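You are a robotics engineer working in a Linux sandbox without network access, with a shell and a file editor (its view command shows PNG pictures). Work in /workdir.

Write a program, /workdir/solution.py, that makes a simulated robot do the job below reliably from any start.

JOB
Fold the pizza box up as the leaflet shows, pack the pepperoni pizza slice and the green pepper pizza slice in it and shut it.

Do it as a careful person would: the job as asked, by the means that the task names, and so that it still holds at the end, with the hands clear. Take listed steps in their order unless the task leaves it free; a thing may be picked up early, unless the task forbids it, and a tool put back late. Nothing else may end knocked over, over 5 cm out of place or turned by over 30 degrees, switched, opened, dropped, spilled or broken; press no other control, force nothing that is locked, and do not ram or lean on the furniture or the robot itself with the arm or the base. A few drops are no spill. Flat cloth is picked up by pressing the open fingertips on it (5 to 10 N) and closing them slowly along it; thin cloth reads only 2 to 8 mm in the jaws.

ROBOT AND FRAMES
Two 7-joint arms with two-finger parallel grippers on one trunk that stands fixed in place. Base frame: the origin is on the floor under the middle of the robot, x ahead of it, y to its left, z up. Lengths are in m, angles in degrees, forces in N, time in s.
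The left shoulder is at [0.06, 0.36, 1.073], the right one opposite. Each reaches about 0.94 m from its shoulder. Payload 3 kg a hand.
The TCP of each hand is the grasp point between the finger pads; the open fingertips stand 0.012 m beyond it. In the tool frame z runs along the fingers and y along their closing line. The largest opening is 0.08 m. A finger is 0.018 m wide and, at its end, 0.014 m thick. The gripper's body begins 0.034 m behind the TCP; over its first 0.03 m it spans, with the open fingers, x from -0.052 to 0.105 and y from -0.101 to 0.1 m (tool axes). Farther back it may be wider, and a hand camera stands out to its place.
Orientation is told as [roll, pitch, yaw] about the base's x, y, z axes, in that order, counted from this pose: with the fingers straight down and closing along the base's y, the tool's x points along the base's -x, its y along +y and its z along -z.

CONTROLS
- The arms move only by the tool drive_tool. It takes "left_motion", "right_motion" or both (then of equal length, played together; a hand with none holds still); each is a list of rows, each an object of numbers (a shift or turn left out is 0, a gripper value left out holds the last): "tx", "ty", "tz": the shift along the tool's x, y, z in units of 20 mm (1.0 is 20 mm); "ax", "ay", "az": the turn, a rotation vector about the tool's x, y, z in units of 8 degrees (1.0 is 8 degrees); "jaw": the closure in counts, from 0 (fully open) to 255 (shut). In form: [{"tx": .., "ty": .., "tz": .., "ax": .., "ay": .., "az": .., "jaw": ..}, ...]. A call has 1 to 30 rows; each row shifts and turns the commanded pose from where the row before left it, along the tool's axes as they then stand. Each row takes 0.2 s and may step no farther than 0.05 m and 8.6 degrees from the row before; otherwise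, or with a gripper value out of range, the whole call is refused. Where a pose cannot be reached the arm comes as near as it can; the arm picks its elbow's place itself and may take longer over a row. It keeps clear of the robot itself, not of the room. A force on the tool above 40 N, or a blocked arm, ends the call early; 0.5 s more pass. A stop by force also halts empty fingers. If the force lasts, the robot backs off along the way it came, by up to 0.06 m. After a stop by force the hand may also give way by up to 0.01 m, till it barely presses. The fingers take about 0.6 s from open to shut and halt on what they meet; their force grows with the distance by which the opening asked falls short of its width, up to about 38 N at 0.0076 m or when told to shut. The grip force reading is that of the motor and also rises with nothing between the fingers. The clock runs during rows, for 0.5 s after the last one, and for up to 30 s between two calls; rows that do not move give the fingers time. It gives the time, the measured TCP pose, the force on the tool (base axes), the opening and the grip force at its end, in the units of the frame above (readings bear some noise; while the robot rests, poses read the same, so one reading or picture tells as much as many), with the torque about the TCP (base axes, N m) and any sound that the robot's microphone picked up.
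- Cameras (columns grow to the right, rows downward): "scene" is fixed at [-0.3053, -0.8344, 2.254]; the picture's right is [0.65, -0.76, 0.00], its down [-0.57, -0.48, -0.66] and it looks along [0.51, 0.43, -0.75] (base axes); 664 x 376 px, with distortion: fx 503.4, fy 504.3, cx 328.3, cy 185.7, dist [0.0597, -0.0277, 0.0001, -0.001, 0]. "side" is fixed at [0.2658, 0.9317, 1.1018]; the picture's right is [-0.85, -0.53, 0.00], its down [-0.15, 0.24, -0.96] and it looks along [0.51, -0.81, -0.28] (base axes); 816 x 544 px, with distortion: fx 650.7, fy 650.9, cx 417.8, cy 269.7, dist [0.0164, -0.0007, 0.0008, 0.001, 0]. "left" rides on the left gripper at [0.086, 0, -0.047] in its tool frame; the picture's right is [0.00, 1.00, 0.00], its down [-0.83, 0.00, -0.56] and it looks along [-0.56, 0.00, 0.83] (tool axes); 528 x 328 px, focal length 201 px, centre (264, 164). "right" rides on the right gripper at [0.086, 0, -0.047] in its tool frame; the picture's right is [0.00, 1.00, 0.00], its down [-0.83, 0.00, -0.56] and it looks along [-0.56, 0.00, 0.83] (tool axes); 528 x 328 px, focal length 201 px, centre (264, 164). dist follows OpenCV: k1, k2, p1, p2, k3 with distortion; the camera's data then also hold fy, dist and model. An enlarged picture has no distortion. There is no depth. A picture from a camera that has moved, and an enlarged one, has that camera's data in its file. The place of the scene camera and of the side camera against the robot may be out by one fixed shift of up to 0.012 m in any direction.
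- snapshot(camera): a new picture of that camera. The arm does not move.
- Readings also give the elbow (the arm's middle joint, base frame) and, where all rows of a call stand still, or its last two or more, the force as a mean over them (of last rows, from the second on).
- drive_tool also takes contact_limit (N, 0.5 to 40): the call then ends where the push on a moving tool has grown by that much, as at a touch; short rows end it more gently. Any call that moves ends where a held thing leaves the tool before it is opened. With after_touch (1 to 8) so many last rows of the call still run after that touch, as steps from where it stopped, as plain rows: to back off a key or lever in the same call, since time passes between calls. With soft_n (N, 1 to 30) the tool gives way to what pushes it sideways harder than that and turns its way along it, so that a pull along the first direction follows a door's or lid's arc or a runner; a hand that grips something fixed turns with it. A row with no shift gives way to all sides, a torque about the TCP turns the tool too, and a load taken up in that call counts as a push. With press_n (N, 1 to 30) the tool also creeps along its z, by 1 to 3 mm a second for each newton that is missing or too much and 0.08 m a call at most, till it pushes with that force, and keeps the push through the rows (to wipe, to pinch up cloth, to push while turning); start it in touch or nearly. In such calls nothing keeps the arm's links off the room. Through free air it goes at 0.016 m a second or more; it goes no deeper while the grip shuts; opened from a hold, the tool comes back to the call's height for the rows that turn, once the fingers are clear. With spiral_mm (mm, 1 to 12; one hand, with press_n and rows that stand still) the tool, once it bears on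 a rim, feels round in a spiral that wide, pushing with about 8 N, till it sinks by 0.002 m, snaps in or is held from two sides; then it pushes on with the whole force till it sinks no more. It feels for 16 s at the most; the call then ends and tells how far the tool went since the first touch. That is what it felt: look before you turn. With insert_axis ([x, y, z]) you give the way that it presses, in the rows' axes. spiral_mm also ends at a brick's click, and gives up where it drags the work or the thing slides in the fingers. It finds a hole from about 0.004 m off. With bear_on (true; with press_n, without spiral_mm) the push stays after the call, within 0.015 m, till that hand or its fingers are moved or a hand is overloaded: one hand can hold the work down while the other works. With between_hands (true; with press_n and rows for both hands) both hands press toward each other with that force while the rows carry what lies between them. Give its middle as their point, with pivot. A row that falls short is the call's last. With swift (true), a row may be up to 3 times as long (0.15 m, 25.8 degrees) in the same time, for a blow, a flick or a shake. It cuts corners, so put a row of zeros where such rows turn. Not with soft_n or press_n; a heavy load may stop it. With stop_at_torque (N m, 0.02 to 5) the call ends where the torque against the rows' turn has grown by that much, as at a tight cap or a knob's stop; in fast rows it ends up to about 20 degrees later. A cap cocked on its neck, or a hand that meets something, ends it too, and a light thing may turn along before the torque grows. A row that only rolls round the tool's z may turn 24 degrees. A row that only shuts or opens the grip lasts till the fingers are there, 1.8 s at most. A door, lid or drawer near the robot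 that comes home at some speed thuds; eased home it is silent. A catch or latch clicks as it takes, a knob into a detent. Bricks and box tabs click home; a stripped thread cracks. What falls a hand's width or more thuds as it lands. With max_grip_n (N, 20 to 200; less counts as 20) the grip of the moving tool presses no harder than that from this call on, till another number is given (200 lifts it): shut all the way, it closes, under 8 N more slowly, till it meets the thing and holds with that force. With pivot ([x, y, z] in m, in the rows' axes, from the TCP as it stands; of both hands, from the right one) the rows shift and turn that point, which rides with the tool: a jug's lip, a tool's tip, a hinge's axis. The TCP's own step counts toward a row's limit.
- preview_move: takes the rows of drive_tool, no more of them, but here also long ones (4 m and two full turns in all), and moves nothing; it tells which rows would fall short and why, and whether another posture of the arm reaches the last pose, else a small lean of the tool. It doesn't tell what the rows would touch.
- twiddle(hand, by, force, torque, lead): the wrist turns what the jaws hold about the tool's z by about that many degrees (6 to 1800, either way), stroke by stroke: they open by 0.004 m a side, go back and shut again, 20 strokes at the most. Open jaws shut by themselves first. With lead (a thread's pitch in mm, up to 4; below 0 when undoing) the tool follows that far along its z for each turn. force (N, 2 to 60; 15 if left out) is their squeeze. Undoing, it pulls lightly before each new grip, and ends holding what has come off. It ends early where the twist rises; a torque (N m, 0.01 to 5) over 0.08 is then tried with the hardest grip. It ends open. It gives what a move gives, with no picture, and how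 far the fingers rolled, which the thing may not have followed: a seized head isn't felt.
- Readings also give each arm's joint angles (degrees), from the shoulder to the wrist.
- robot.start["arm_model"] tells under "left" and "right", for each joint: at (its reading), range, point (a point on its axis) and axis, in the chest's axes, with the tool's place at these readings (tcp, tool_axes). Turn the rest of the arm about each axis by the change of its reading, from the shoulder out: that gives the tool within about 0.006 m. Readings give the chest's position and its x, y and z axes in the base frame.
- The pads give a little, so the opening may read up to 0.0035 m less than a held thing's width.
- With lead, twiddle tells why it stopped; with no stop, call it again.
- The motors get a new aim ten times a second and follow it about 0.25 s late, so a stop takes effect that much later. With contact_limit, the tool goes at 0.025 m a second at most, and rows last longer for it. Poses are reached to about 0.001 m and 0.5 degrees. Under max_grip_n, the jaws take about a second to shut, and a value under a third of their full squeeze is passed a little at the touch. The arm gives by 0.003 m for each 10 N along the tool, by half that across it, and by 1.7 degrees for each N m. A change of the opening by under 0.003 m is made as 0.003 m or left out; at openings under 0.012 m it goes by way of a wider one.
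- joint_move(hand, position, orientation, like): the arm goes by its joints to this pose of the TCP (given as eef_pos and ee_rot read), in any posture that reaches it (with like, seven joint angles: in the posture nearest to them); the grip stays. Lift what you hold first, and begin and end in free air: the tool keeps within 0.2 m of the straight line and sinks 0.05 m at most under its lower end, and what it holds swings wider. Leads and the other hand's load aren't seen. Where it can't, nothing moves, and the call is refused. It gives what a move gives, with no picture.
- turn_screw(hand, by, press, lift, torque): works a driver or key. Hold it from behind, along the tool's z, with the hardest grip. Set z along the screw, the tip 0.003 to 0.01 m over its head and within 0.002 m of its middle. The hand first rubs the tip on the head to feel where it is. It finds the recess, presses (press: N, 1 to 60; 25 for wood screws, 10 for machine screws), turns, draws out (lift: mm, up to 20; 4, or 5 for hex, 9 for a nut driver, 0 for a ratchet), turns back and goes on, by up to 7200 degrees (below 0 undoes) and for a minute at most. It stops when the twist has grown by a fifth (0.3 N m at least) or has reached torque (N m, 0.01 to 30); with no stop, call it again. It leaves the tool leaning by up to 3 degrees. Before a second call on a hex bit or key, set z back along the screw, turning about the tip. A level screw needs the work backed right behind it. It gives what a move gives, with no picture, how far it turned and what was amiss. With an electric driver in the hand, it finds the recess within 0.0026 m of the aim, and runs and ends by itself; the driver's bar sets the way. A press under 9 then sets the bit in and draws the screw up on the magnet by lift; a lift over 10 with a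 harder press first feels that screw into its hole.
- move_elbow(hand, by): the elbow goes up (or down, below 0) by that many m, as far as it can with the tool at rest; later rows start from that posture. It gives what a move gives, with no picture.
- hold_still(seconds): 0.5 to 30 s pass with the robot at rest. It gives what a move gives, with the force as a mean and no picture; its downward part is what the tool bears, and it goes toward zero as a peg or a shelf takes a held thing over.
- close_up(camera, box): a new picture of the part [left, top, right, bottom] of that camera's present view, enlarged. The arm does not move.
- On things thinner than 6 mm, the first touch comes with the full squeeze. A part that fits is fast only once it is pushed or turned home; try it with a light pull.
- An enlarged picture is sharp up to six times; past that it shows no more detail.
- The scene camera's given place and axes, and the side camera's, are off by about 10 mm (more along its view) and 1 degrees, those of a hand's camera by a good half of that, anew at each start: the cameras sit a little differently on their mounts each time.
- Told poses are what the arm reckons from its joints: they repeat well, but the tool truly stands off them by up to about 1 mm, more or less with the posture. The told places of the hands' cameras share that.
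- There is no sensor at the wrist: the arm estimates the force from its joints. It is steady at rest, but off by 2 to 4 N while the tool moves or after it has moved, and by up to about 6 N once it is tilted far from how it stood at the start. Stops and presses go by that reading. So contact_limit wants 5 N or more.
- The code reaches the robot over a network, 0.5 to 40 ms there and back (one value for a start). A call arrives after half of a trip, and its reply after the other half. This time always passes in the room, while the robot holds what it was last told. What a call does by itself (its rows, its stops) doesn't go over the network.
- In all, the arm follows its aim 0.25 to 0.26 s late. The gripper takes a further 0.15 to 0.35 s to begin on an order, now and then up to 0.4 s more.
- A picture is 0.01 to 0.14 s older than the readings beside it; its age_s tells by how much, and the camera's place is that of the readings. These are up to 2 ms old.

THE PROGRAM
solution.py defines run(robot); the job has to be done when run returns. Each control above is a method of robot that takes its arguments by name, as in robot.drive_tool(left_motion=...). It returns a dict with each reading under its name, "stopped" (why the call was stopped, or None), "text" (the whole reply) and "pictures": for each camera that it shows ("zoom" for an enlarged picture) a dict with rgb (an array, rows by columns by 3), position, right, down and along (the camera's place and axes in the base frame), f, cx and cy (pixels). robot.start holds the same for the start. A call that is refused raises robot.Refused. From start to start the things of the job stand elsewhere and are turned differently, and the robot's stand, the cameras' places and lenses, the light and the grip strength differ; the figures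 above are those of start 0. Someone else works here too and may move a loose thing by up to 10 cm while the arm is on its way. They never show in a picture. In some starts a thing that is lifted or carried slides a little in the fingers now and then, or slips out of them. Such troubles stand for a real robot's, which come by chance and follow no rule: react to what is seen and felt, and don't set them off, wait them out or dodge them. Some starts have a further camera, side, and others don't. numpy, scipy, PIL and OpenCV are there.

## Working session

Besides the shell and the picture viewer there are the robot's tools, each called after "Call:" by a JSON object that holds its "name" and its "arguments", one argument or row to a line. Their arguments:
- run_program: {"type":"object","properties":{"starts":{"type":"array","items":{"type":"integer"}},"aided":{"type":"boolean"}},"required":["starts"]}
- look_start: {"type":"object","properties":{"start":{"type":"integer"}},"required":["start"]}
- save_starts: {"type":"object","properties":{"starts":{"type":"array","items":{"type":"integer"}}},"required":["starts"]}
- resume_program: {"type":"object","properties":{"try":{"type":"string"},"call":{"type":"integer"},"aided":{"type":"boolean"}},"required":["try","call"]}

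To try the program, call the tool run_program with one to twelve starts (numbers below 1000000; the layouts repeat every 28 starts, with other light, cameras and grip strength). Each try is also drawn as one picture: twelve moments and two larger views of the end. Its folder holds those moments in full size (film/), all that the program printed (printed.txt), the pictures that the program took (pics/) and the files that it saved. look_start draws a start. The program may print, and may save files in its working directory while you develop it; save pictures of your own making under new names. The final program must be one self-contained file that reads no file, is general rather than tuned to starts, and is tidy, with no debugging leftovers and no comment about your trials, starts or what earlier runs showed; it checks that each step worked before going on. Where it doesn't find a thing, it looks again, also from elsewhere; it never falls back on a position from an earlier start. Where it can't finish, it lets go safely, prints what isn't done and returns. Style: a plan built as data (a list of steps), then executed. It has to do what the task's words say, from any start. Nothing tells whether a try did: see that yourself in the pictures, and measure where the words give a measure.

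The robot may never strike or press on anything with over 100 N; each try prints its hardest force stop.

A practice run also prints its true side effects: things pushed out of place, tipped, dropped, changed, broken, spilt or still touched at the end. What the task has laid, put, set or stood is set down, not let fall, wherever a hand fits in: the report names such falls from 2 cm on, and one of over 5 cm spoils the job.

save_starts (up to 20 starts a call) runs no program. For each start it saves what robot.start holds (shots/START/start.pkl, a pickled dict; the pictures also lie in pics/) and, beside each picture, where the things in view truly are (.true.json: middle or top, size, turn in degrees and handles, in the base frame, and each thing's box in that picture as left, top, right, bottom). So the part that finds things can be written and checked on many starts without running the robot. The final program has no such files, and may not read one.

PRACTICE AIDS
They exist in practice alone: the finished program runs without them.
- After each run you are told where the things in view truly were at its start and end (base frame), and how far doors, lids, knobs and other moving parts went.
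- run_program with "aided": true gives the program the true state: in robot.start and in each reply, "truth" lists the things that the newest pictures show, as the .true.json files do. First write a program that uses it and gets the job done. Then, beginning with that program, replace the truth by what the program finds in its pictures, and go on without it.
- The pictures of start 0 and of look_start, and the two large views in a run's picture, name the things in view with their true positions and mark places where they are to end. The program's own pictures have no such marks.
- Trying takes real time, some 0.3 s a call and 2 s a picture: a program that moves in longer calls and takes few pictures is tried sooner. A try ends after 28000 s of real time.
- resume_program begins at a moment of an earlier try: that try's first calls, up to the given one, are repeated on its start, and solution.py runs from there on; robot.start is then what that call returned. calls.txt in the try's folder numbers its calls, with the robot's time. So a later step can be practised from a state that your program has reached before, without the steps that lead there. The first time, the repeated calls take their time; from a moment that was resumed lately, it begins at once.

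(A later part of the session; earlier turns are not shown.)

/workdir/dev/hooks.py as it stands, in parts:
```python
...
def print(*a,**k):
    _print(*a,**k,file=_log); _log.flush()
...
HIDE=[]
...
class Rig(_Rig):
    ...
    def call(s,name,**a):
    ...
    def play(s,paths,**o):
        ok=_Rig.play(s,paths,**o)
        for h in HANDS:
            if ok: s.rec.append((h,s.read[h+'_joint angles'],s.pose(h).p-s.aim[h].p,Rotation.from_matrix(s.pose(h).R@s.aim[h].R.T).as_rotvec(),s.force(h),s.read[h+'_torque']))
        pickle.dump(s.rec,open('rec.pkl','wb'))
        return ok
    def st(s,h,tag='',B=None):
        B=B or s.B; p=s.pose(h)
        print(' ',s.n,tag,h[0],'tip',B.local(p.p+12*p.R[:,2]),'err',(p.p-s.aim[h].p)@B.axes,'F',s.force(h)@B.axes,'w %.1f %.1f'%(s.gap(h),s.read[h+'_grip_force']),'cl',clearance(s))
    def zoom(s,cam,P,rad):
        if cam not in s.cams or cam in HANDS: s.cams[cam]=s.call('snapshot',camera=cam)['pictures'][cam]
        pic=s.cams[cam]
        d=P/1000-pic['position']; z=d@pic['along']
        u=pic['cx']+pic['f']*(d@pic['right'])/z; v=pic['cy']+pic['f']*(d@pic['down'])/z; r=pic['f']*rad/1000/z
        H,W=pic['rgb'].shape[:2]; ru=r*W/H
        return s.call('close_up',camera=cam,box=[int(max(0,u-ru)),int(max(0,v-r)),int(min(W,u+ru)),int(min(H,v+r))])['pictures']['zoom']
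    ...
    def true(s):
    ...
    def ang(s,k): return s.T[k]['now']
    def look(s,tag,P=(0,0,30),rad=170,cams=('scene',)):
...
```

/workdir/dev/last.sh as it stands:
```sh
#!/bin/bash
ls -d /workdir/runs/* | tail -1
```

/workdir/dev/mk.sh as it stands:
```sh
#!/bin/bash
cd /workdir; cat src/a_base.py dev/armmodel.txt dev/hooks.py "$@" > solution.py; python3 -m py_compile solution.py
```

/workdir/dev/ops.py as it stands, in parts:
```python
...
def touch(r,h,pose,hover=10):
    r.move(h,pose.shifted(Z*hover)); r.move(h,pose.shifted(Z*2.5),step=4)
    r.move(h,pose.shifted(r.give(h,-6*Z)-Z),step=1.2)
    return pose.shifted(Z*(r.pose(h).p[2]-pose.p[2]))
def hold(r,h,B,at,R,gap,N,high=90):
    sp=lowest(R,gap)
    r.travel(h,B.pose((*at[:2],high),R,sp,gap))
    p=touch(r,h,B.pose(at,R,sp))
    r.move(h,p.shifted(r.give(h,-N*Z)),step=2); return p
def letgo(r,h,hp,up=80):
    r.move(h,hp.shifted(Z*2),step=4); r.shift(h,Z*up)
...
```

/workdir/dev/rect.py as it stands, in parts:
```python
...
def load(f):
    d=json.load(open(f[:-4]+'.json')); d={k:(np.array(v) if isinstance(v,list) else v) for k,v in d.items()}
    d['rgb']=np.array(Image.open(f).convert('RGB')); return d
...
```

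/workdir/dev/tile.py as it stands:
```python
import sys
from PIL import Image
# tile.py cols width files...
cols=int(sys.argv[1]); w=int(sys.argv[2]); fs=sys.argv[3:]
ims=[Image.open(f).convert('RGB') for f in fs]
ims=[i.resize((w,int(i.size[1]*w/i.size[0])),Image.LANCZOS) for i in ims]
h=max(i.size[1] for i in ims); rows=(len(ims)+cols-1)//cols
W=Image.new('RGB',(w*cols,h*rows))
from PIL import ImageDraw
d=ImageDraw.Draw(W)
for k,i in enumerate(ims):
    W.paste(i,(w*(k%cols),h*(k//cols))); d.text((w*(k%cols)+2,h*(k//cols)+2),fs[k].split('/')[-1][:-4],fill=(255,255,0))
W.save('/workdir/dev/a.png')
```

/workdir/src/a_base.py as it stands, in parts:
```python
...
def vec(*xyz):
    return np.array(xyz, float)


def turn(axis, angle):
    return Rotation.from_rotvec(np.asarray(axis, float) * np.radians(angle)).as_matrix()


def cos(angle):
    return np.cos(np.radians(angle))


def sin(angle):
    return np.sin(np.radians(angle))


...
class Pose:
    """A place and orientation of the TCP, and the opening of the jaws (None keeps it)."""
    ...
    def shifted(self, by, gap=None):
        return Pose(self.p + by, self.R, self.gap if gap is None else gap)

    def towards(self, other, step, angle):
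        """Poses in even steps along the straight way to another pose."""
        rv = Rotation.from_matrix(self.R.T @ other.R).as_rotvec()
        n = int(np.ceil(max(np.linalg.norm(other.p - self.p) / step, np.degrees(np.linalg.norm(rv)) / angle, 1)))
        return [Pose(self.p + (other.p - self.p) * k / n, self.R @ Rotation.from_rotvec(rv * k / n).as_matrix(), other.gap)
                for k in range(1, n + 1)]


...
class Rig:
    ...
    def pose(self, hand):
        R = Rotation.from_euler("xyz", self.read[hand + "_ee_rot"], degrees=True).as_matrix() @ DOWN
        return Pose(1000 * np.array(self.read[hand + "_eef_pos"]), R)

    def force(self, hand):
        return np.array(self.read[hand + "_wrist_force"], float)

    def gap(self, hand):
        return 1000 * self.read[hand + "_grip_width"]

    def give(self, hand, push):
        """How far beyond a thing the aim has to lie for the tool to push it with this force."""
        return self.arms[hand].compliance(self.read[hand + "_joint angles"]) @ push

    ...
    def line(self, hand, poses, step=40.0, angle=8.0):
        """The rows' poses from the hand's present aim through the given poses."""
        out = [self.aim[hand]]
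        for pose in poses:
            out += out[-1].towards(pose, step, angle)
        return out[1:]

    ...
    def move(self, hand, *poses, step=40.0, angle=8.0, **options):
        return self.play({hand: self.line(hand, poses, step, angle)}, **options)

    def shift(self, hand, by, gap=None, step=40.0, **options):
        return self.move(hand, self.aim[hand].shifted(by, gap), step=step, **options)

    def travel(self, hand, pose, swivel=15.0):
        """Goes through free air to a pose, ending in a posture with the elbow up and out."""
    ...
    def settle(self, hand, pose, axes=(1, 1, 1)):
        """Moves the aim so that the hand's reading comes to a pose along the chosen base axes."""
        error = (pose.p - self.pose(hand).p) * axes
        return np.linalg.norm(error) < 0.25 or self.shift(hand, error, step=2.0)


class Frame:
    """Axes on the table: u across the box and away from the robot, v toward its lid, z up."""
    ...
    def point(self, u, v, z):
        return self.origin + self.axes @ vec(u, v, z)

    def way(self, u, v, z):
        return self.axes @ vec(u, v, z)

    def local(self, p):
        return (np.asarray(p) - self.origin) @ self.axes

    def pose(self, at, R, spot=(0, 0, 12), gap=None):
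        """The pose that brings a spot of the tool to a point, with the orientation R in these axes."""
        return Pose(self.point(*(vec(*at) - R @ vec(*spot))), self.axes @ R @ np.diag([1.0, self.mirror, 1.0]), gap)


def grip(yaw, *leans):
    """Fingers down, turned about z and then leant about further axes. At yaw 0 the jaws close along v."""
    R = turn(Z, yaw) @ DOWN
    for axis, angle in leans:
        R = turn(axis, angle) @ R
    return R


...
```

View /workdir/dev/a.png

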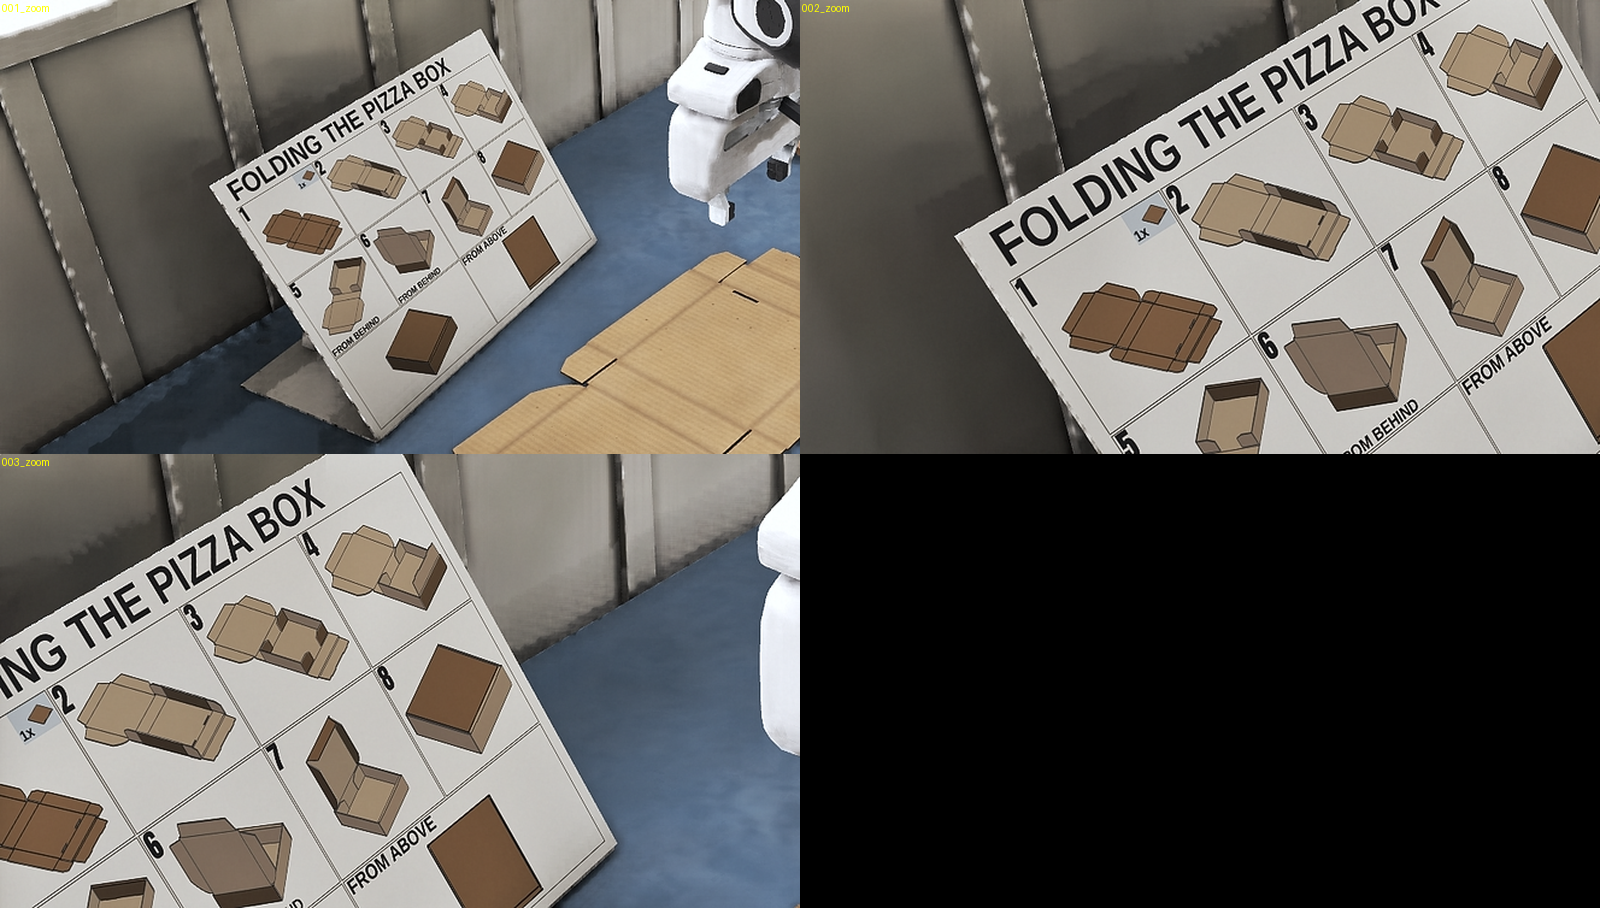

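```bash
cd /workdir; cat >> dev/ops.py <<'EOF'
def fold_panel(r,B,h,H,o,L,R,sp,gap,top,wait,N=11,hp=None,F='right',FN=25,key=None):
    H=vec(*H); o=vec(*o)
    P=lambda a,z: B.pose(H+o*a+Z*z,R,sp)
    p=P(L+6,60); p.gap=gap; r.travel(h,p)
    p=touch(r,h,P(L+4.5,0)); z=B.local(p.p+p.R@sp)[2]
    r.move(h,P(L+1.5,z+0.1),step=2); r.settle(h,P(L+1.5,z+0.1)); r.st(h,'near')
    off=r.aim[h].p-r.pose(h).p
    def at(th,n,t=0):
        d=B.way(*(o*cos(th)+Z*sin(th))); nn=B.way(*(Z*cos(th)-o*sin(th))); rr=0.8*L
        if th<90: q=P(L*cos(th)+1.5*sin(th)*(th>55),z+0.1+min(L*sin(th),rr))
        else: q=P(rr*cos(th)+1.5*sin(th),z+1.5+rr*sin(th)-1.5*cos(th))
        return q.shifted(off+r.give(h,-n*d+t*nn))
    paths={h:r.line(h,[at(0,0,-2),at(0,N,-2)],1)}
    if hp: paths[F]=r.aim[F].towards(hp.shifted(r.give(F,-FN*Z+B.way(*o)*N*0.4)),0.6,8)
    r.play(paths); r.st(h,'push')
    r.play({h:[at(a,N,min(a,5)) for a in (1,2,4,6,9,12,16,20,24,28,32,36,40,45,50)]}); r.st(h,'lift'); r.look('l50',(0,230,20))
    if key and r.ang(key)<35: raise SystemExit
    r.play({h:[at(a,N*np.clip((80-a)/30,0,1),6) for a in np.linspace(56,top,int((top-56)/6))]}); r.st(h,'over')
    r.call('hold_still',seconds=wait); r.look('over',(0,230,20))
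    r.play({h:r.line(h,[at(a,0,0) for a in np.linspace(top-5,top*0.6-18,10)],8)})
    r.shift(h,B.way(*(o*4+Z*50))); r.look('rest',(0,230,20))
EOF
cat > dev/e17.py <<'EOF'
HIDE[:]=["ear","side","front wall","inner","top"]
def run(robot):
    r=Rig(robot); r.B=Frame((640,86,740),-3); B=r.look('s'); K,F='left','right'
    r.shift(F,Z*80); r.shift(K,r.pose(K).p-r.aim[K].p); r.shift(K,0*Z,30); r.shift(K,Z*90)
    r.travel(K,B.pose((-100,380,130),grip(-90)))
    B=r.look('free',(0,230,20))
    hp=hold(r,F,B,(0,205,3),grip(-90,(U,38)),60,25,110); r.st(F)
    for s in(-1,1):
        fold_panel(r,r.B,K,(s*87,285,0),(s,0,0),37.6,grip(-90,(V,s*1),(U,-18)),vec(9,-s*24,12),20,150 if s<0 else 165,8,hp=hp,key=('left' if s<0 else 'right')+' lid wing')
        r.shift(K,B.way(0,70,30))
    fold_panel(r,r.B,K,(0,327.7,0),(0,1,0),39.3,grip(-90,(U,-4)),vec(-9,0,12),30,150,8,hp=hp,key='lid flap')
    r.shift(K,B.way(0,70,30))
    letgo(r,F,hp,100)
    r.look('end',(0,200,20),200,cams=('scene','side'))
    print(list(r.T))
EOF
dev/mk.sh dev/ops.py dev/e17.py; python3 - <<'EOF'
import json,glob
names=set()
for f in glob.glob('/workdir/shots/*/pics/*.true.json'):
    for t in json.load(open(f))['things']: names.add(t['name'])
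print(names)
EOF
```

```text
{'pizza box left back ear', 'pizza box lid', 'green pepper pizza slice', 'pizza box right lid wing', 'pizza box', 'serving board', 'pizza box left front ear', 'pizza box left side', 'pizza box left lid wing', 'pizza box wall top', 'pizza box lid flap', 'pizza box back wall', 'pizza box right front ear', 'pizza box right side', 'pizza box front wall', 'pizza box right back ear', 'pizza box inner wall', 'pepperoni pizza slice', 'pizza box inside'}
```

Call:
{"name": "resume_program", "arguments": {
  "try": "runs/040_start1",
  "call": 208,
  "aided": true
}}

```text
start 1: the program ran to its end; ended at 356 s after 11 calls; force stops 0; side effects: none; picture: runs/041_start1/film.png
truly, at the start (base frame, m): pizza box middle [0.642, 0.087, 0.741], turned -3.0 degrees; pepperoni pizza slice middle [0.618, -0.292, 0.761], turned -115.0 degrees; pizza box inside top [0.642, 0.088, 0.743], turned -3.0 degrees; green pepper pizza slice middle [0.759, -0.367, 0.761], turned -120.0 degrees; pizza box left back ear middle [0.532, 0.212, 0.741], turned to 0.0 degrees (shut 90.0, open 0.0); pizza box back wall middle [0.648, 0.207, 0.741], turned to -0.0 degrees (shut 90.0, open 0.0); pizza box left side middle [0.526, 0.092, 0.741], turned to 0.0 degrees (shut 90.0, open 0.0); pizza box left lid wing middle [0.548, 0.331, 0.741], turned to 0.0 degrees (shut 90.0, open 0.0); pizza box lid middle [0.653, 0.323, 0.741], turned to 0.0 degrees (shut 90.0, open 0.0); pizza box right back ear middle [0.763, 0.201, 0.741], turned to 0.0 degrees (shut 90.0, open 0.0); pizza box right side middle [0.757, 0.081, 0.741], turned to 0.0 degrees (shut 90.0, open 0.0); pizza box left front ear middle [0.521, -0.03, 0.741], turned to -0.0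 degrees (shut 90.0, open 0.0); serving board middle [0.688, -0.329, 0.746], turned -118.0 degrees; pizza box front wall middle [0.636, -0.034, 0.741], turned to -0.0 degrees (shut 90.0, open 0.0); pizza box wall top middle [0.635, -0.061, 0.741], turned to -0.0 degrees (shut 90.0, open 0.0); pizza box right lid wing middle [0.759, 0.321, 0.741], turned to 0.0 degrees (shut 90.0, open 0.0)
truly, at the end (base frame, m): pizza box middle [0.64, 0.086, 0.741], turned -3.0 degrees; pepperoni pizza slice middle [0.618, -0.292, 0.761], turned -115.0 degrees; pizza box inside top [0.64, 0.088, 0.743], turned -3.0 degrees; green pepper pizza slice middle [0.759, -0.367, 0.761], turned -120.0 degrees; pizza box lid middle [0.651, 0.322, 0.742], turned to -0.0 degrees (shut 90.0, open 0.0); pizza box back wall middle [0.645, 0.207, 0.742], turned to 0.0 degrees (shut 90.0, open 0.0); pizza box left lid wing middle [0.545, 0.33, 0.742], turned to 0.0 degrees (shut 90.0, open 0.0); pizza box right lid wing middle [0.756, 0.321, 0.742], turned to 0.0 degrees (shut 90.0, open 0.0); pizza box left back ear middle [0.58, 0.185, 0.765], turned to 84.9 degrees (shut 90.0, open 0.0); pizza box right back ear middle [0.709, 0.178, 0.766], turned to 85.7 degrees (shut 90.0, open 0.0); pizza box lid flap middle [0.656, 0.433, 0.742], turned to 0.0 degrees (shut 90.0, open 0.0); pizza box left side middle [0.548, 0.09, 0.766], turned to 90.0 degrees (shut 90.0, open 0.0); pizza box right side middle [0.732, 0.082, 0.766], turned to 88.7 degrees (shut 90.0, open 0.0); pizza box inner wall middle [0.636, -0.003, 0.767], turned to 99.1 degrees (shut 90.0, open 0.0); pizza box wall top middle [0.635, -0.007, 0.79], turned to 79.9 degrees (shut 90.0, open 0.0); pizza box front wall middle [0.635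, -0.011, 0.766], turned to 89.5 degrees (shut 90.0, open 0.0)
truly, parts that move: pizza box left back ear turns from 90 (shut) to 0 (open) degrees: 0 at the start, 0 to 84.9 on the way, 84.9 at the end; pizza box back wall turns from 90 (shut) to 0 (open) degrees: -0 at the start, -0.7 to -0 on the way, 0 at the end; pizza box left side turns from 90 (shut) to 0 (open) degrees: 0 at the start, 0 to 90 on the way, 90 at the end; pizza box left lid wing turns from 90 (shut) to 0 (open) degrees: 0 at the start, 0 to 0 on the way, 0 at the end; pizza box lid turns from 90 (shut) to 0 (open) degrees: 0 at the start, 0 to 0.1 on the way, -0 at the end; pizza box right back ear turns from 90 (shut) to 0 (open) degrees: 0 at the start, 0 to 85.7 on the way, 85.7 at the end; pizza box right side turns from 90 (shut) to 0 (open) degrees: 0 at the start, 0 to 89.5 on the way, 88.7 at the end; pizza box left front ear turns from 90 (shut) to 0 (open) degrees: -0 at the start, -0 to 90 on the way, 89.6 at the end
```

```bash
cd /workdir; d=$(dev/last.sh); cat $d/log.txt; python3 dev/tile.py 4 400 $d/v*.png
```

```text
LOOK 2 s [639.6  85.8] -2.6 t 0 0.742 
LOOK 8 free [639.6  86.2] -2.6 t 0 0.741 
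SHORT 11 right hand out of reach, approached as far as the arm can: row 3 (row 3: joint 7 at its end (1 is at the shoulder); short by 0.022 m and 0.0 degrees)
```

```bash
cd /workdir; cat >> dev/ops.py <<'EOF'
class Crimp:
    """One finger bears on the card inside a crease while the other folds the panel outside it."""
    def __init__(c,r,B,h,H,o,yaw):
        c.r,c.B,c.h,c.H,c.o=r,B,h,vec(*H),vec(*o); c.R0=grip(yaw); c.sy=np.sign(c.R0[:,1]@c.o); c.axis=np.cross(c.o,Z); c.off=0*Z; c.dR=np.eye(3)
    def pose(c,x,z,gap,a=None):
        if a is None: a=np.degrees(np.arcsin((z-3)/(gap+14)))
        R=turn(c.axis,a)@c.R0
        p=c.B.pose(c.H+c.o*x+Z*z,R,(0,c.sy*gap/2,12),gap)
        return Pose(p.p+c.off,c.dR@p.R,gap)
    def seat(c,x,z,P,a=None):
        r,h=c.r,c.h; c.off=0*Z; c.dR=np.eye(3)
        want=c.pose(x,z,80,a)
        r.move(h,want.shifted(Z*30)); p=touch(r,h,want,8); r.st(h,'touch')
        tilt=turn(c.B.way(*c.axis),1.7*P*0.045)
        r.move(h,Pose(p.p+r.give(h,-P*Z),tilt@p.R),step=2); r.st(h,'press')
        for k in range(2):
            now=r.pose(h); c.dR=r.aim[h].R@now.R.T
            r.move(h,Pose(r.aim[h].p+(want.p-now.p)*(1,1,0),c.dR@want.R)); c.st('seat')
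        c.off=r.aim[h].p-want.p; c.dR=r.aim[h].R@want.R.T
    def st(c,tag):
        r,h=c.r,c.h; p=r.pose(h); g=r.gap(h); L=lambda y:(lambda q:np.array([(q-c.H)@c.o,q[2]]))(c.B.local(p.p+p.R@vec(0,c.sy*y,12)))
        print('  ',r.n,tag,'toe',L(g/2),'heel',L(-g/2-14),'F',np.array([r.force(h)@c.B.way(*c.o),r.force(h)[2]]),'T %.2f'%(np.array(r.read[h+'_torque'])@c.B.way(*c.axis)),'w %.1f %.1f'%(g,r.read[h+'_grip_force']))
    def run(c,S,n=3):
        P=[]
        for a,b in zip(S,S[1:]):
            for k in range(1,n+1):
                p=c.pose(*(vec(*a)+(vec(*b)-a)*k/n)); p.gap=b[2]; P.append(p)
        return c.r.play({c.h:P})
def crimp(r,B,h,H,o,yaw,L,top,wait,P=24,where=(0,230,20)):
    c=Crimp(r,B,h,H,o,yaw)
    r.travel(h,c.pose(L+3,0,80).shifted(Z*70))
    c.seat(L+3,0,P)
    c.run([(L+3,0,80),(L+1.5,0,77),(L,0,74),(L-0.5,0,71)]); c.st('grab'); r.look('grab',where,120)
    S=[(L-0.5,0,71)]+[(L*cos(t)-0.5,L*sin(t),g) for t,g in((6,71),(13,68),(20,68),(27,65),(34,62),(41,59),(48,56))]
    c.run(S[:4]); c.st('20'); r.look('20',where,120)
    c.run(S[3:]); c.st('48'); r.look('48',where,120)
    x,z,g=S[-1]; S=[S[-1]]+[(x-3.2*k,z-0.7*k,g-3*k) for k in range(1,6)]
    c.run(S); c.st('up'); r.look('up',where,120)
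    r.call('hold_still',seconds=2)
    p=r.pose(h); r.move(h,p.shifted(Z*1.5),step=3); r.move(h,c.pose(L,20,70).shifted(-c.off+Z*3),step=5); r.shift(h,Z*40); B=c.B=r.look('mid',where,120)
    rr=0.72*L; T=lambda t:(rr*cos(t)+1.5*sin(t),1.5+rr*sin(t)-1.5*cos(t))
    x,z=L*cos(35)+3,14; c.seat(x,z,18); D=np.sqrt(94**2-(z-3)**2)-x
    S=[(x,z,80)]; ts=np.linspace(40,top,200); G=lambda t: np.hypot(T(t)[0]+D,T(t)[1]-3)-14
    for t in ts:
        if G(t)<S[-1][2]-3.05 or t==top: S.append((*T(t),G(t)))
    c.run(S); c.st('over'); r.call('hold_still',seconds=wait); r.look('over',where,120)
    c.off=0*Z; c.dR=np.eye(3)
    r.move(h,c.pose(*S[-1]).shifted(Z*2),step=3)
    r.move(h,*[c.pose(*s).shifted(Z*2) for s in S[::-1][3:-3:3]],step=6); r.shift(h,Z*50); r.look('rest',where,120)
EOF
cat > dev/e17.py <<'EOF'
HIDE[:]=["ear","side","front wall","inner","top"]
def run(robot):
    r=Rig(robot); r.B=Frame((640,86,740),-3); B=r.look('s'); K,F='left','right'
    r.travel(F,B.pose((0,-200,150),grip(180)))
    crimp(r,r.B,K,(-87,250,0),(-1,0,0),-90,37.6,150,8)
    crimp(r,r.B,K,(87,250,0),(1,0,0),-90,37.6,165,8)
    crimp(r,r.B,K,(0,327.7,0),(0,1,0),0,39.3,150,8,where=(0,300,20))
    r.shift(K,B.way(0,70,30))
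    r.look('end',(0,200,20),200,cams=('scene','side'))
EOF
dev/mk.sh dev/ops.py dev/e17.py; cat runs/041_start1/calls.txt | tail -12
```

```text
208 340.9 s close_up
209 340.9 s snapshot
210 340.9 s close_up
211 342.1 s drive_tool
212 342.9 s drive_tool
213 344.0 s drive_tool
214 345.1 s drive_tool
215 347.3 s joint_move
216 347.3 s close_up
217 353.9 s joint_move
218 355.0 s drive_tool
219 356.1 s drive_tool
```

Call:
{"name": "resume_program", "arguments": {
  "try": "runs/041_start1",
  "call": 216,
  "aided": true
}}

```text
start 1: the program ran to its end; ended at 537 s after 117 calls; force stops 2, the hardest at 40 N; side effects: none; picture: runs/042_start1/film.png
truly, at the start (base frame, m): pizza box middle [0.642, 0.087, 0.741], turned -3.0 degrees; pepperoni pizza slice middle [0.618, -0.292, 0.761], turned -115.0 degrees; pizza box inside top [0.642, 0.088, 0.743], turned -3.0 degrees; green pepper pizza slice middle [0.759, -0.367, 0.761], turned -120.0 degrees; pizza box left back ear middle [0.532, 0.212, 0.741], turned to 0.0 degrees (shut 90.0, open 0.0); pizza box back wall middle [0.648, 0.207, 0.741], turned to -0.0 degrees (shut 90.0, open 0.0); pizza box left side middle [0.526, 0.092, 0.741], turned to 0.0 degrees (shut 90.0, open 0.0); pizza box left lid wing middle [0.548, 0.331, 0.741], turned to 0.0 degrees (shut 90.0, open 0.0); pizza box lid middle [0.653, 0.323, 0.741], turned to 0.0 degrees (shut 90.0, open 0.0); pizza box right back ear middle [0.763, 0.201, 0.741], turned to 0.0 degrees (shut 90.0, open 0.0); pizza box right side middle [0.757, 0.081, 0.741], turned to 0.0 degrees (shut 90.0, open 0.0); pizza box left front ear middle [0.521, -0.03, 0.741], turned to -0.0 degrees (shut 90.0, open 0.0); serving board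 middle [0.688, -0.329, 0.746], turned -118.0 degrees; pizza box front wall middle [0.636, -0.034, 0.741], turned to -0.0 degrees (shut 90.0, open 0.0); pizza box wall top middle [0.635, -0.061, 0.741], turned to -0.0 degrees (shut 90.0, open 0.0); pizza box right lid wing middle [0.759, 0.321, 0.741], turned to 0.0 degrees (shut 90.0, open 0.0)
truly, at the end (base frame, m): pizza box middle [0.648, 0.073, 0.742], turned -2.0 degrees; pepperoni pizza slice middle [0.618, -0.292, 0.761], turned -115.0 degrees; pizza box inside top [0.648, 0.075, 0.743], turned -2.0 degrees; green pepper pizza slice middle [0.759, -0.367, 0.761], turned -120.0 degrees; pizza box lid flap middle [0.661, 0.419, 0.747], turned to 15.3 degrees (shut 90.0, open 0.0); pizza box wall top middle [0.644, -0.02, 0.79], turned to 80.0 degrees (shut 90.0, open 0.0); pizza box front wall middle [0.644, -0.024, 0.766], turned to 89.5 degrees (shut 90.0, open 0.0); pizza box inner wall middle [0.644, -0.017, 0.767], turned to 99.0 degrees (shut 90.0, open 0.0); pizza box left front ear middle [0.582, -0.018, 0.766], turned to 89.6 degrees (shut 90.0, open 0.0); pizza box lid middle [0.657, 0.309, 0.741], turned to 0.0 degrees (shut 90.0, open 0.0); pizza box right front ear middle [0.707, -0.023, 0.766], turned to 89.6 degrees (shut 90.0, open 0.0); pizza box right lid wing middle [0.763, 0.308, 0.742], turned to 0.9 degrees (shut 90.0, open 0.0); pizza box left lid wing middle [0.552, 0.316, 0.746], turned to 13.5 degrees (shut 90.0, open 0.0); pizza box left side middle [0.556, 0.077, 0.766], turned to 89.8 degrees (shut 90.0, open 0.0); pizza box right side middle [0.74, 0.069, 0.766], turned to 88.7 degrees (shut 90.0, open 0.0); serving board middle [0.688, -0.329, 0.746], turned -118.0 degrees
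truly, parts that move: pizza box left back ear turns from 90 (shut) to 0 (open) degrees: 0 at the start, 0 to 84.9 on the way, 84.5 at the end; pizza box back wall turns from 90 (shut) to 0 (open) degrees: -0 at the start, -0.2 to -0 on the way, -0 at the end; pizza box left side turns from 90 (shut) to 0 (open) degrees: 0 at the start, 0 to 90 on the way, 89.8 at the end; pizza box left lid wing turns from 90 (shut) to 0 (open) degrees: 0 at the start, 0 to 14.8 on the way, 13.5 at the end; pizza box lid turns from 90 (shut) to 0 (open) degrees: 0 at the start, 0 to 0.2 on the way, 0 at the end; pizza box right back ear turns from 90 (shut) to 0 (open) degrees: 0 at the start, 0 to 85.7 on the way, 85.3 at the end; pizza box right side turns from 90 (shut) to 0 (open) degrees: 0 at the start, 0 to 88.7 on the way, 88.7 at the end; pizza box left front ear turns from 90 (shut) to 0 (open) degrees: -0 at the start, -0 to 89.6 on the way, 89.6 at the end
```

```bash
cd /workdir; d=$(dev/last.sh); cat $d/log.txt; python3 dev/tile.py 5 320 $d/v*.png
```

```text
LOOK 2 s [639.6  86.1] -2.6 t 0 0.741 
  9 touch l tip [-88.2 251.2   1.6] err [0.4 1.2 4.1] F [-0.3  1.8  7.2] w 79.6 0.1 cl (349, 298)
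  10 press l tip [-88.1 251.1   1.3] err [ 3.3  1.1 10.9] F [-1.6  1.  21.7] w 79.6 0.1 cl (348, 298)
   11 seat toe [40.9  0.4] heel [-52.7   2.8] F [ 0.4 22.1] T -0.20 w 79.6 0.1
   12 seat toe [40.9  0.3] heel [-52.7   2.7] F [ 2.5 22.4] T -0.25 w 79.6 0.1
   13 grab toe [39.   0.4] heel [-48.7   2.8] F [ 3.9 23.7] T -0.15 w 73.7 5.7
LOOK 14 grab [640.3  85.7] -2.7 t 0 0.742 
   15 20 toe [37.7 10.4] heel [-48.8   1.3] F [ 6.1 18.3] T -1.11 w 72.9 9.2
LOOK 16 20 [640.3  85.7] -2.7 t 0 0.742 Llidwing=15
   17 48 toe [23.9 25.2] heel [-40.7   1. ] F [ 0.3 16.3] T -0.45 w 55.0 0.0
LOOK 18 48 [640.   85.7] -2.4 t 0 0.742 Llidwing=14
   19 up toe [ 8.  20.9] heel [-39.6   0.6] F [ 4.5 18.5] T -0.24 w 37.8 0.1
LOOK 20 up [639.   85.3] -2.4 t 0 0.742 Llidwing=14
LOOK 25 mid [643.   85.7] -3.0 t 0 0.742 Llidwing=14
  29 touch l tip [-81.3 250.1   8. ] err [0.6 0.1 2.5] F [-1.9  1.3  6.6] w 79.2 0.0 cl (321, 281)
  30 press l tip [-81.  250.    7.1] err [3.1 0.  7.5] F [-2.7  0.8 18.4] w 78.4 0.0 cl (321, 280)
   31 seat toe [33.2 12. ] heel [-59.    1.1] F [ 1.5 17.6] T -0.68 w 78.8 0.0
   32 seat toe [33.2 12.1] heel [-59.    1.2] F [ 1.3 17.7] T -0.66 w 78.8 0.2
   34 over toe [-19.4  15.3] heel [-57.6   0.6] F [ 7.1 19.9] T -0.10 w 26.9 0.0
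LOOK 36 over [643.   84.7] -3.0 t 0 0.742 Llidwing=14
LOOK 40 rest [644.   85.3] -3.0 t 0 0.741 Llidwing=14
  46 touch l tip [ 87.3 249.5   1.1] err [ 1.  -0.5  4.5] F [ 2.3 -0.3  6.9] w 80.0 0.0 cl (303, 234)
  47 press l tip [ 87.1 249.5   1.3] err [ 4.5 -0.7 15. ] F [ 4.4 -0.1 24.7] w 79.2 0.0 cl (304, 235)
   48 seat toe [39.6 -0. ] heel [-53.6   2.4] F [ 4.5 24.5] T -1.14 w 79.2 0.1
   49 seat toe [39.7 -0.1] heel [-53.5   2.5] F [ 1.1 23.9] T -0.91 w 79.2 0.1
STOP 50 stopped in row 7 (left hand): the force on the tool passed its limit at 40 N (the readings are from after the stop); the commanded pose is now the measured one
   50 grab toe [35.9  0.3] heel [-47.1   3.2] F [-0.9  2.6] T -0.06 w 69.0 0.8
LOOK 51 grab [642.   84.7] -2.4 t 0 0.742 Llidwing=14
   52 20 toe [33. 10.] heel [-49.1   1. ] F [-4.2 24.2] T -1.08 w 68.6 0.3
LOOK 53 20 [641.7  84.7] -2.1 t 0 0.742 Llidwing=14
   54 48 toe [20.7 23.9] heel [-43.9  -0.3] F [-6.  23.9] T -0.94 w 55.0 0.0
LOOK 55 48 [646.   85.3] -2.4 t 0 0.742 Llidwing=14
   56 up toe [ 6.6 21. ] heel [-42.  -0.] F [ 0.2 24.1] T -0.72 w 39.0 0.1
LOOK 57 up [647.3  85.3] -2.7 t 0 0.742 Llidwing=14
LOOK 62 mid [645.7  85.3] -2.1 t 0 0.742 Llidwing=14
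  66 touch l tip [ 81.1 250.9   7.8] err [1.3 0.9 3.1] F [-0.   1.3  8.5] w 80.0 0.1 cl (316, 243)
  67 press l tip [ 80.3 251.1   7.9] err [ 2.8  0.9 11.1] F [ 2.3  1.  20.9] w 78.8 0.1 cl (317, 245)
   68 seat toe [33.1 12.3] heel [-59.8   1.2] F [-0.4 20.9] T -1.07 w 79.6 0.0
   69 seat toe [33.4 11.8] heel [-59.5   0.9] F [-0.8 21.3] T -1.14 w 79.6 0.2
STOP 70 stopped in row 3 (left hand): the force on the tool passed its limit at 40 N (the readings are from after the stop); the commanded pose is now the measured one
   70 over toe [25.5 12.5] heel [-56.2   2.4] F [0.5 2.2] T -0.17 w 68.3 0.0
LOOK 72 over [646.   84.7] -1.8 t 0 0.742 Llidwing=14
LOOK 76 rest [648.   85.7] -2.4 t 0 0.742 Llidwing=14
  82 touch l tip [ -0.1 329.8   1.4] err [ 1.  -0.2  4.4] F [-0.2 -0.5  7.2] w 80.0 0.0 cl (376, 318)
  83 press l tip [ -0.  329.7   1.2] err [ 4.4  0.2 12.8] F [ 1.8  1.9 22.6] w 79.6 0.1 cl (377, 319)
   84 seat toe [42.   0.2] heel [-52.    2.6] F [-0.3 22. ] T -0.66 w 80.0 0.1
   85 seat toe [42.   0.2] heel [-52.    2.6] F [-0.2 21.9] T -0.65 w 80.0 0.0
   86 grab toe [40.   0.1] heel [-50.4   2.7] F [-3.1 24.9] T -0.48 w 76.4 11.0
LOOK 87 grab [648.   86.3] -2.4 t 0 0.742 Llidwing=14
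   88 20 toe [38.6 10.8] heel [-48.1   0.9] F [-0.3 18.7] T -0.89 w 73.3 11.7
LOOK 89 20 [648.   86.3] -2.4 t 0 0.742 Llidwing=14 lidflap=16
   90 48 toe [28.1 28.9] heel [-41.    0.8] F [ 1.4 21.6] T -0.51 w 60.5 7.9
LOOK 91 48 [648.   86.3] -2.4 t 0 0.742 Llidwing=14 lidflap=46
   92 up toe [11.1 22. ] heel [-35.6   0.4] F [ 4.4 18.6] T -0.12 w 37.4 0.0
LOOK 93 up [647.7  80.3] -2.1 t 0 0.742 Llidwing=14 lidflap=20
LOOK 98 mid [648.2  73.4] -2.3 t 0 0.742 Llidwing=14 lidflap=20
  102 touch l tip [  0.1 323.2   8.1] err [1.2 0.1 3.1] F [-0.  -1.7  4.2] w 80.0 0.1 cl (346, 288)
  103 press l tip [  0.  322.8   7.6] err [ 3.4 -0.4  9.4] F [ 1.8  0.3 15.9] w 79.6 0.1 cl (347, 289)
   104 seat toe [34.6 11.7] heel [-58.4   1.1] F [-0.2 16.1] T -0.76 w 79.6 0.0
   105 seat toe [34.7 11.8] heel [-58.3   1. ] F [-1.  16.7] T -0.83 w 79.6 0.0
   107 over toe [-21.8  14.3] heel [-54.4   0.4] F [ 4.1 18.1] T 0.02 w 21.5 0.1
LOOK 109 over [648.3  76.3] -2.1 t 0 0.742 Llidwing=14 lidflap=15
LOOK 113 rest [648.  73.] -2.4 t 0 0.742 Llidwing=14 lidflap=15
LOOK 117 end [647.7  73.1] -2.2 t 0 0.742 Llidwing=14 lidflap=15
```

```bash
cd /workdir; python3 - <<'EOF'
s=open('dev/ops.py').read()
s=s[:s.index('class Crimp')]
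s+='''class Crimp:
    """One finger bears on the card inside a crease while the other folds the panel outside it."""
    def __init__(c,r,B,h,H,o,yaw):
        c.r,c.B,c.h,c.H,c.o=r,B,h,vec(*H),vec(*o); c.R0=grip(yaw); c.sy=np.sign(c.R0[:,1]@c.o); c.axis=np.cross(c.o,Z); c.off=0*Z; c.dR=np.eye(3)
    def pose(c,x,z,gap,ask=None,free=False):
        a=min(np.degrees(np.arcsin((z-3)/gap)),np.degrees(np.arcsin((z-1)/(gap+14))))
        p=c.B.pose(c.H+c.o*x+Z*z,turn(c.axis,a)@c.R0,(0,c.sy*gap/2,12),ask or gap)
        return p if free else Pose(p.p+c.off,c.dR@p.R,p.gap)
    def seat(c,x,z,P):
        r,h=c.r,c.h
        want=c.pose(x,z,80,free=True)
        r.move(h,want.shifted(Z*20)); p=touch(r,h,want,8)
        tilt=turn(c.B.way(*c.axis),1.7*P*0.045)
        r.move(h,Pose(p.p+r.give(h,-P*Z),tilt@p.R),step=2)
        for k in range(2):
            now=r.pose(h); c.dR=r.aim[h].R@now.R.T
            r.move(h,Pose(r.aim[h].p+(want.p-now.p)*(1,1,0),c.dR@want.R))
        c.st('seat')
        c.off=r.aim[h].p-want.p; c.dR=r.aim[h].R@want.R.T
    def now(c):
        r,h=c.r,c.h; p=r.pose(h); g=r.gap(h); L=lambda y:(lambda q:np.array([(q-c.H)@c.o,q[2]]))(c.B.local(p.p+p.R@vec(0,c.sy*y,12)))
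        return L(g/2),L(-g/2),g
    def st(c,tag,key=None):
        r,h=c.r,c.h; t,q,g=c.now()
        if key: r.zoom('scene',c.B.point(*c.H),120); r.true()
        print('  ',r.n,tag,'toe',t,'heel',q,'F',np.array([r.force(h)@c.B.way(*c.o),r.force(h)[2]]),'T %.2f'%(np.array(r.read[h+'_torque'])@c.B.way(*c.axis)),'ask %.1f w %.1f %.1f'%(r.aim[h].gap or 0,g,r.read[h+'_grip_force']),*([r.ang(key),c.B.local(r.B.origin)[:2]] if key else []))
    def run(c,S,n=3):
        P=[]
        for a,b in zip(S,S[1:]):
            for k in range(1,n+1):
                p=c.pose(*(vec(*a)+(vec(*b)-a)*k/n)); p.gap=b[-1]; P.append(p)
        return c.r.play({c.h:P})
    def leave(c,back=4):
        r,h=c.r,c.h; p=r.pose(h); r.move(h,p.shifted(Z*1.5),step=3)
def crimp(r,B,h,H,o,yaw,L,top,wait,key,P=24,where=(0,230,20)):
    c=Crimp(r,B,h,H,o,yaw)
    r.travel(h,c.pose(L+3,0,80).shifted(Z*70))
    th0=0
    for stroke,last in enumerate((30,85)):
        x0=L*cos(th0)+1.5*sin(th0); z0=L*sin(th0)
        c.seat(x0+3,0,P); D=80-x0-3
        S=[(x0+3,0,80,80),(x0+1,0,76.5,76.5),(x0,0,76,73),(x0,0,75,69.5)]
        c.run(S); c.st('grab',key); ask=69.5; s=S[-1]
        for t in np.arange(th0+4,last+1,4 if stroke==0 else 6):
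            x=L*cos(t)+1.5*sin(t); z=min(L*sin(t)-z0,20)
            a=np.arctan2(z-3,x+D); x+=(L*sin(t)-z)*np.tan(a)
            g=np.hypot(x+D-2,z-3)
            want=g-(6.5 if t<50 else 4)
            if want<ask-2.4: ask=min(ask-3.4,want)
            s2=(x,z,g,ask); c.run([s,s2]); s=s2; c.st('t%d'%t,key)
        r.call('hold_still',seconds=2)
        c.leave(); r.move(h,c.pose(L+3,max(z*0.5,5),80,free=True).shifted(Z*3),step=5); r.shift(h,Z*30); c.B=r.look('mid',where,120); th0=r.ang(key)
    rr=0.72*L; T=lambda t:(rr*cos(t)+1.5*sin(t),1.5+rr*sin(t)-1.5*cos(t))
    x,z=L*cos(th0-8)+3,16; c.seat(x,z,18); D=np.sqrt(80**2-(z-3)**2)-x
    S=[(x,z,80)]; G=lambda x,z: np.hypot(x+D,z-3)
    path=[(a,b) for a,b in zip(np.linspace(x,T(th0)[0],30),np.linspace(z,T(th0)[1],30))]+[T(t) for t in np.linspace(th0,top,200)]
    for q in path:
        if G(*q)<S[-1][2]-3.4: S.append((*q,G(*q)))
    S.append((*T(top),S[-1][2]))
    for i in range(0,len(S)-1,3): c.run(S[i:i+4]); c.st('over',key)
    r.call('hold_still',seconds=wait); r.look('over',where,120)
    c.leave()
    r.move(h,*[c.pose(*s,free=True).shifted(Z*2) for s in S[::-1][3:-3:3]],step=6); r.shift(h,Z*50); r.look('rest',where,120)
'''
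open('dev/ops.py','w').write(s)
EOF
cat > dev/e17.py <<'EOF'
HIDE[:]=["ear","side","front wall","inner","top"]
def run(robot):
    r=Rig(robot); r.B=Frame((640,86,740),-3); B=r.look('s'); K,F='left','right'
    r.travel(F,B.pose((0,-200,150),grip(180)))
    crimp(r,r.B,K,(-87,250,0),(-1,0,0),-90,37.6,150,8,'left lid wing')
    crimp(r,r.B,K,(87,250,0),(1,0,0),-90,37.6,160,8,'right lid wing')
    crimp(r,r.B,K,(0,327.7,0),(0,1,0),0,39.3,150,8,'lid flap',where=(0,300,20))
    r.shift(K,B.way(0,70,30))
    r.look('end',(0,200,20),200,cams=('scene','side'))
EOF
dev/mk.sh dev/ops.py dev/e17.py
```

```text
(no output)
```

Call:
{"name": "resume_program", "arguments": {
  "try": "runs/041_start1",
  "call": 216,
  "aided": true
}}

```text
start 1: the program ran to its end; ended at 655 s after 298 calls; force stops 2, the hardest at 40 N; side effects: none; picture: runs/043_start1/film.png
truly, at the start (base frame, m): pizza box middle [0.642, 0.087, 0.741], turned -3.0 degrees; pepperoni pizza slice middle [0.618, -0.292, 0.761], turned -115.0 degrees; pizza box inside top [0.642, 0.088, 0.743], turned -3.0 degrees; green pepper pizza slice middle [0.759, -0.367, 0.761], turned -120.0 degrees; pizza box left back ear middle [0.532, 0.212, 0.741], turned to 0.0 degrees (shut 90.0, open 0.0); pizza box back wall middle [0.648, 0.207, 0.741], turned to -0.0 degrees (shut 90.0, open 0.0); pizza box left side middle [0.526, 0.092, 0.741], turned to 0.0 degrees (shut 90.0, open 0.0); pizza box left lid wing middle [0.548, 0.331, 0.741], turned to 0.0 degrees (shut 90.0, open 0.0); pizza box lid middle [0.653, 0.323, 0.741], turned to 0.0 degrees (shut 90.0, open 0.0); pizza box right back ear middle [0.763, 0.201, 0.741], turned to 0.0 degrees (shut 90.0, open 0.0); pizza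 box right side middle [0.757, 0.081, 0.741], turned to 0.0 degrees (shut 90.0, open 0.0); pizza box left front ear middle [0.521, -0.03, 0.741], turned to -0.0 degrees (shut 90.0, open 0.0); serving board middle [0.688, -0.329, 0.746], turned -118.0 degrees; pizza box front wall middle [0.636, -0.034, 0.741], turned to -0.0 degrees (shut 90.0, open 0.0); pizza box wall top middle [0.635, -0.061, 0.741], turned to -0.0 degrees (shut 90.0, open 0.0); pizza box right lid wing middle [0.759, 0.321, 0.741], turned to 0.0 degrees (shut 90.0, open 0.0)
truly, at the end (base frame, m): pizza box middle [0.643, 0.069, 0.742], turned -4.0 degrees; pepperoni pizza slice middle [0.618, -0.292, 0.761], turned -115.0 degrees; pizza box inside top [0.643, 0.07, 0.743], turned -4.0 degrees; green pepper pizza slice middle [0.759, -0.367, 0.761], turned -120.0 degrees; pizza box lid flap middle [0.668, 0.415, 0.742], turned to 0.2 degrees (shut 90.0, open 0.0); pizza box wall top middle [0.636, -0.025, 0.79], turned to 80.0 degrees (shut 90.0, open 0.0); pizza box front wall middle [0.636, -0.028, 0.766], turned to 89.5 degrees (shut 90.0, open 0.0); pizza box inner wall middle [0.636, -0.021, 0.767], turned to 99.0 degrees (shut 90.0, open 0.0); pizza box lid middle [0.66, 0.304, 0.741], turned to 0.0 degrees (shut 90.0, open 0.0); pizza box left lid wing middle [0.554, 0.315, 0.742], turned to 0.5 degrees (shut 90.0, open 0.0); pizza box right lid wing middle [0.766, 0.3, 0.742], turned to 2.0 degrees (shut 90.0, open 0.0); pizza box right side middle [0.735, 0.062, 0.766], turned to 88.7 degrees (shut 90.0, open 0.0); pizza box left side middle [0.551, 0.075, 0.766], turned to 89.6 degrees (shut 90.0, open 0.0); serving board middle [0.688, -0.329, 0.746], turned -118.0 degrees; pizza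 box back wall middle [0.652, 0.189, 0.742], turned to -0.0 degrees (shut 90.0, open 0.0); pizza box right back ear middle [0.715, 0.159, 0.766], turned to 85.2 degrees (shut 90.0, open 0.0)
truly, parts that move: pizza box left back ear turns from 90 (shut) to 0 (open) degrees: 0 at the start, 0 to 84.9 on the way, 84.5 at the end; pizza box back wall turns from 90 (shut) to 0 (open) degrees: -0 at the start, -0.3 to -0 on the way, -0 at the end; pizza box left side turns from 90 (shut) to 0 (open) degrees: 0 at the start, 0 to 90 on the way, 89.6 at the end; pizza box left lid wing turns from 90 (shut) to 0 (open) degrees: 0 at the start, 0 to 10.7 on the way, 0.5 at the end; pizza box lid turns from 90 (shut) to 0 (open) degrees: 0 at the start, 0 to 0.3 on the way, 0 at the end; pizza box right back ear turns from 90 (shut) to 0 (open) degrees: 0 at the start, 0 to 85.7 on the way, 85.2 at the end; pizza box right side turns from 90 (shut) to 0 (open) degrees: 0 at the start, 0 to 88.7 on the way, 88.7 at the end; pizza box left front ear turns from 90 (shut) to 0 (open) degrees: -0 at the start, -0 to -0 on the way, -0 at the end
```

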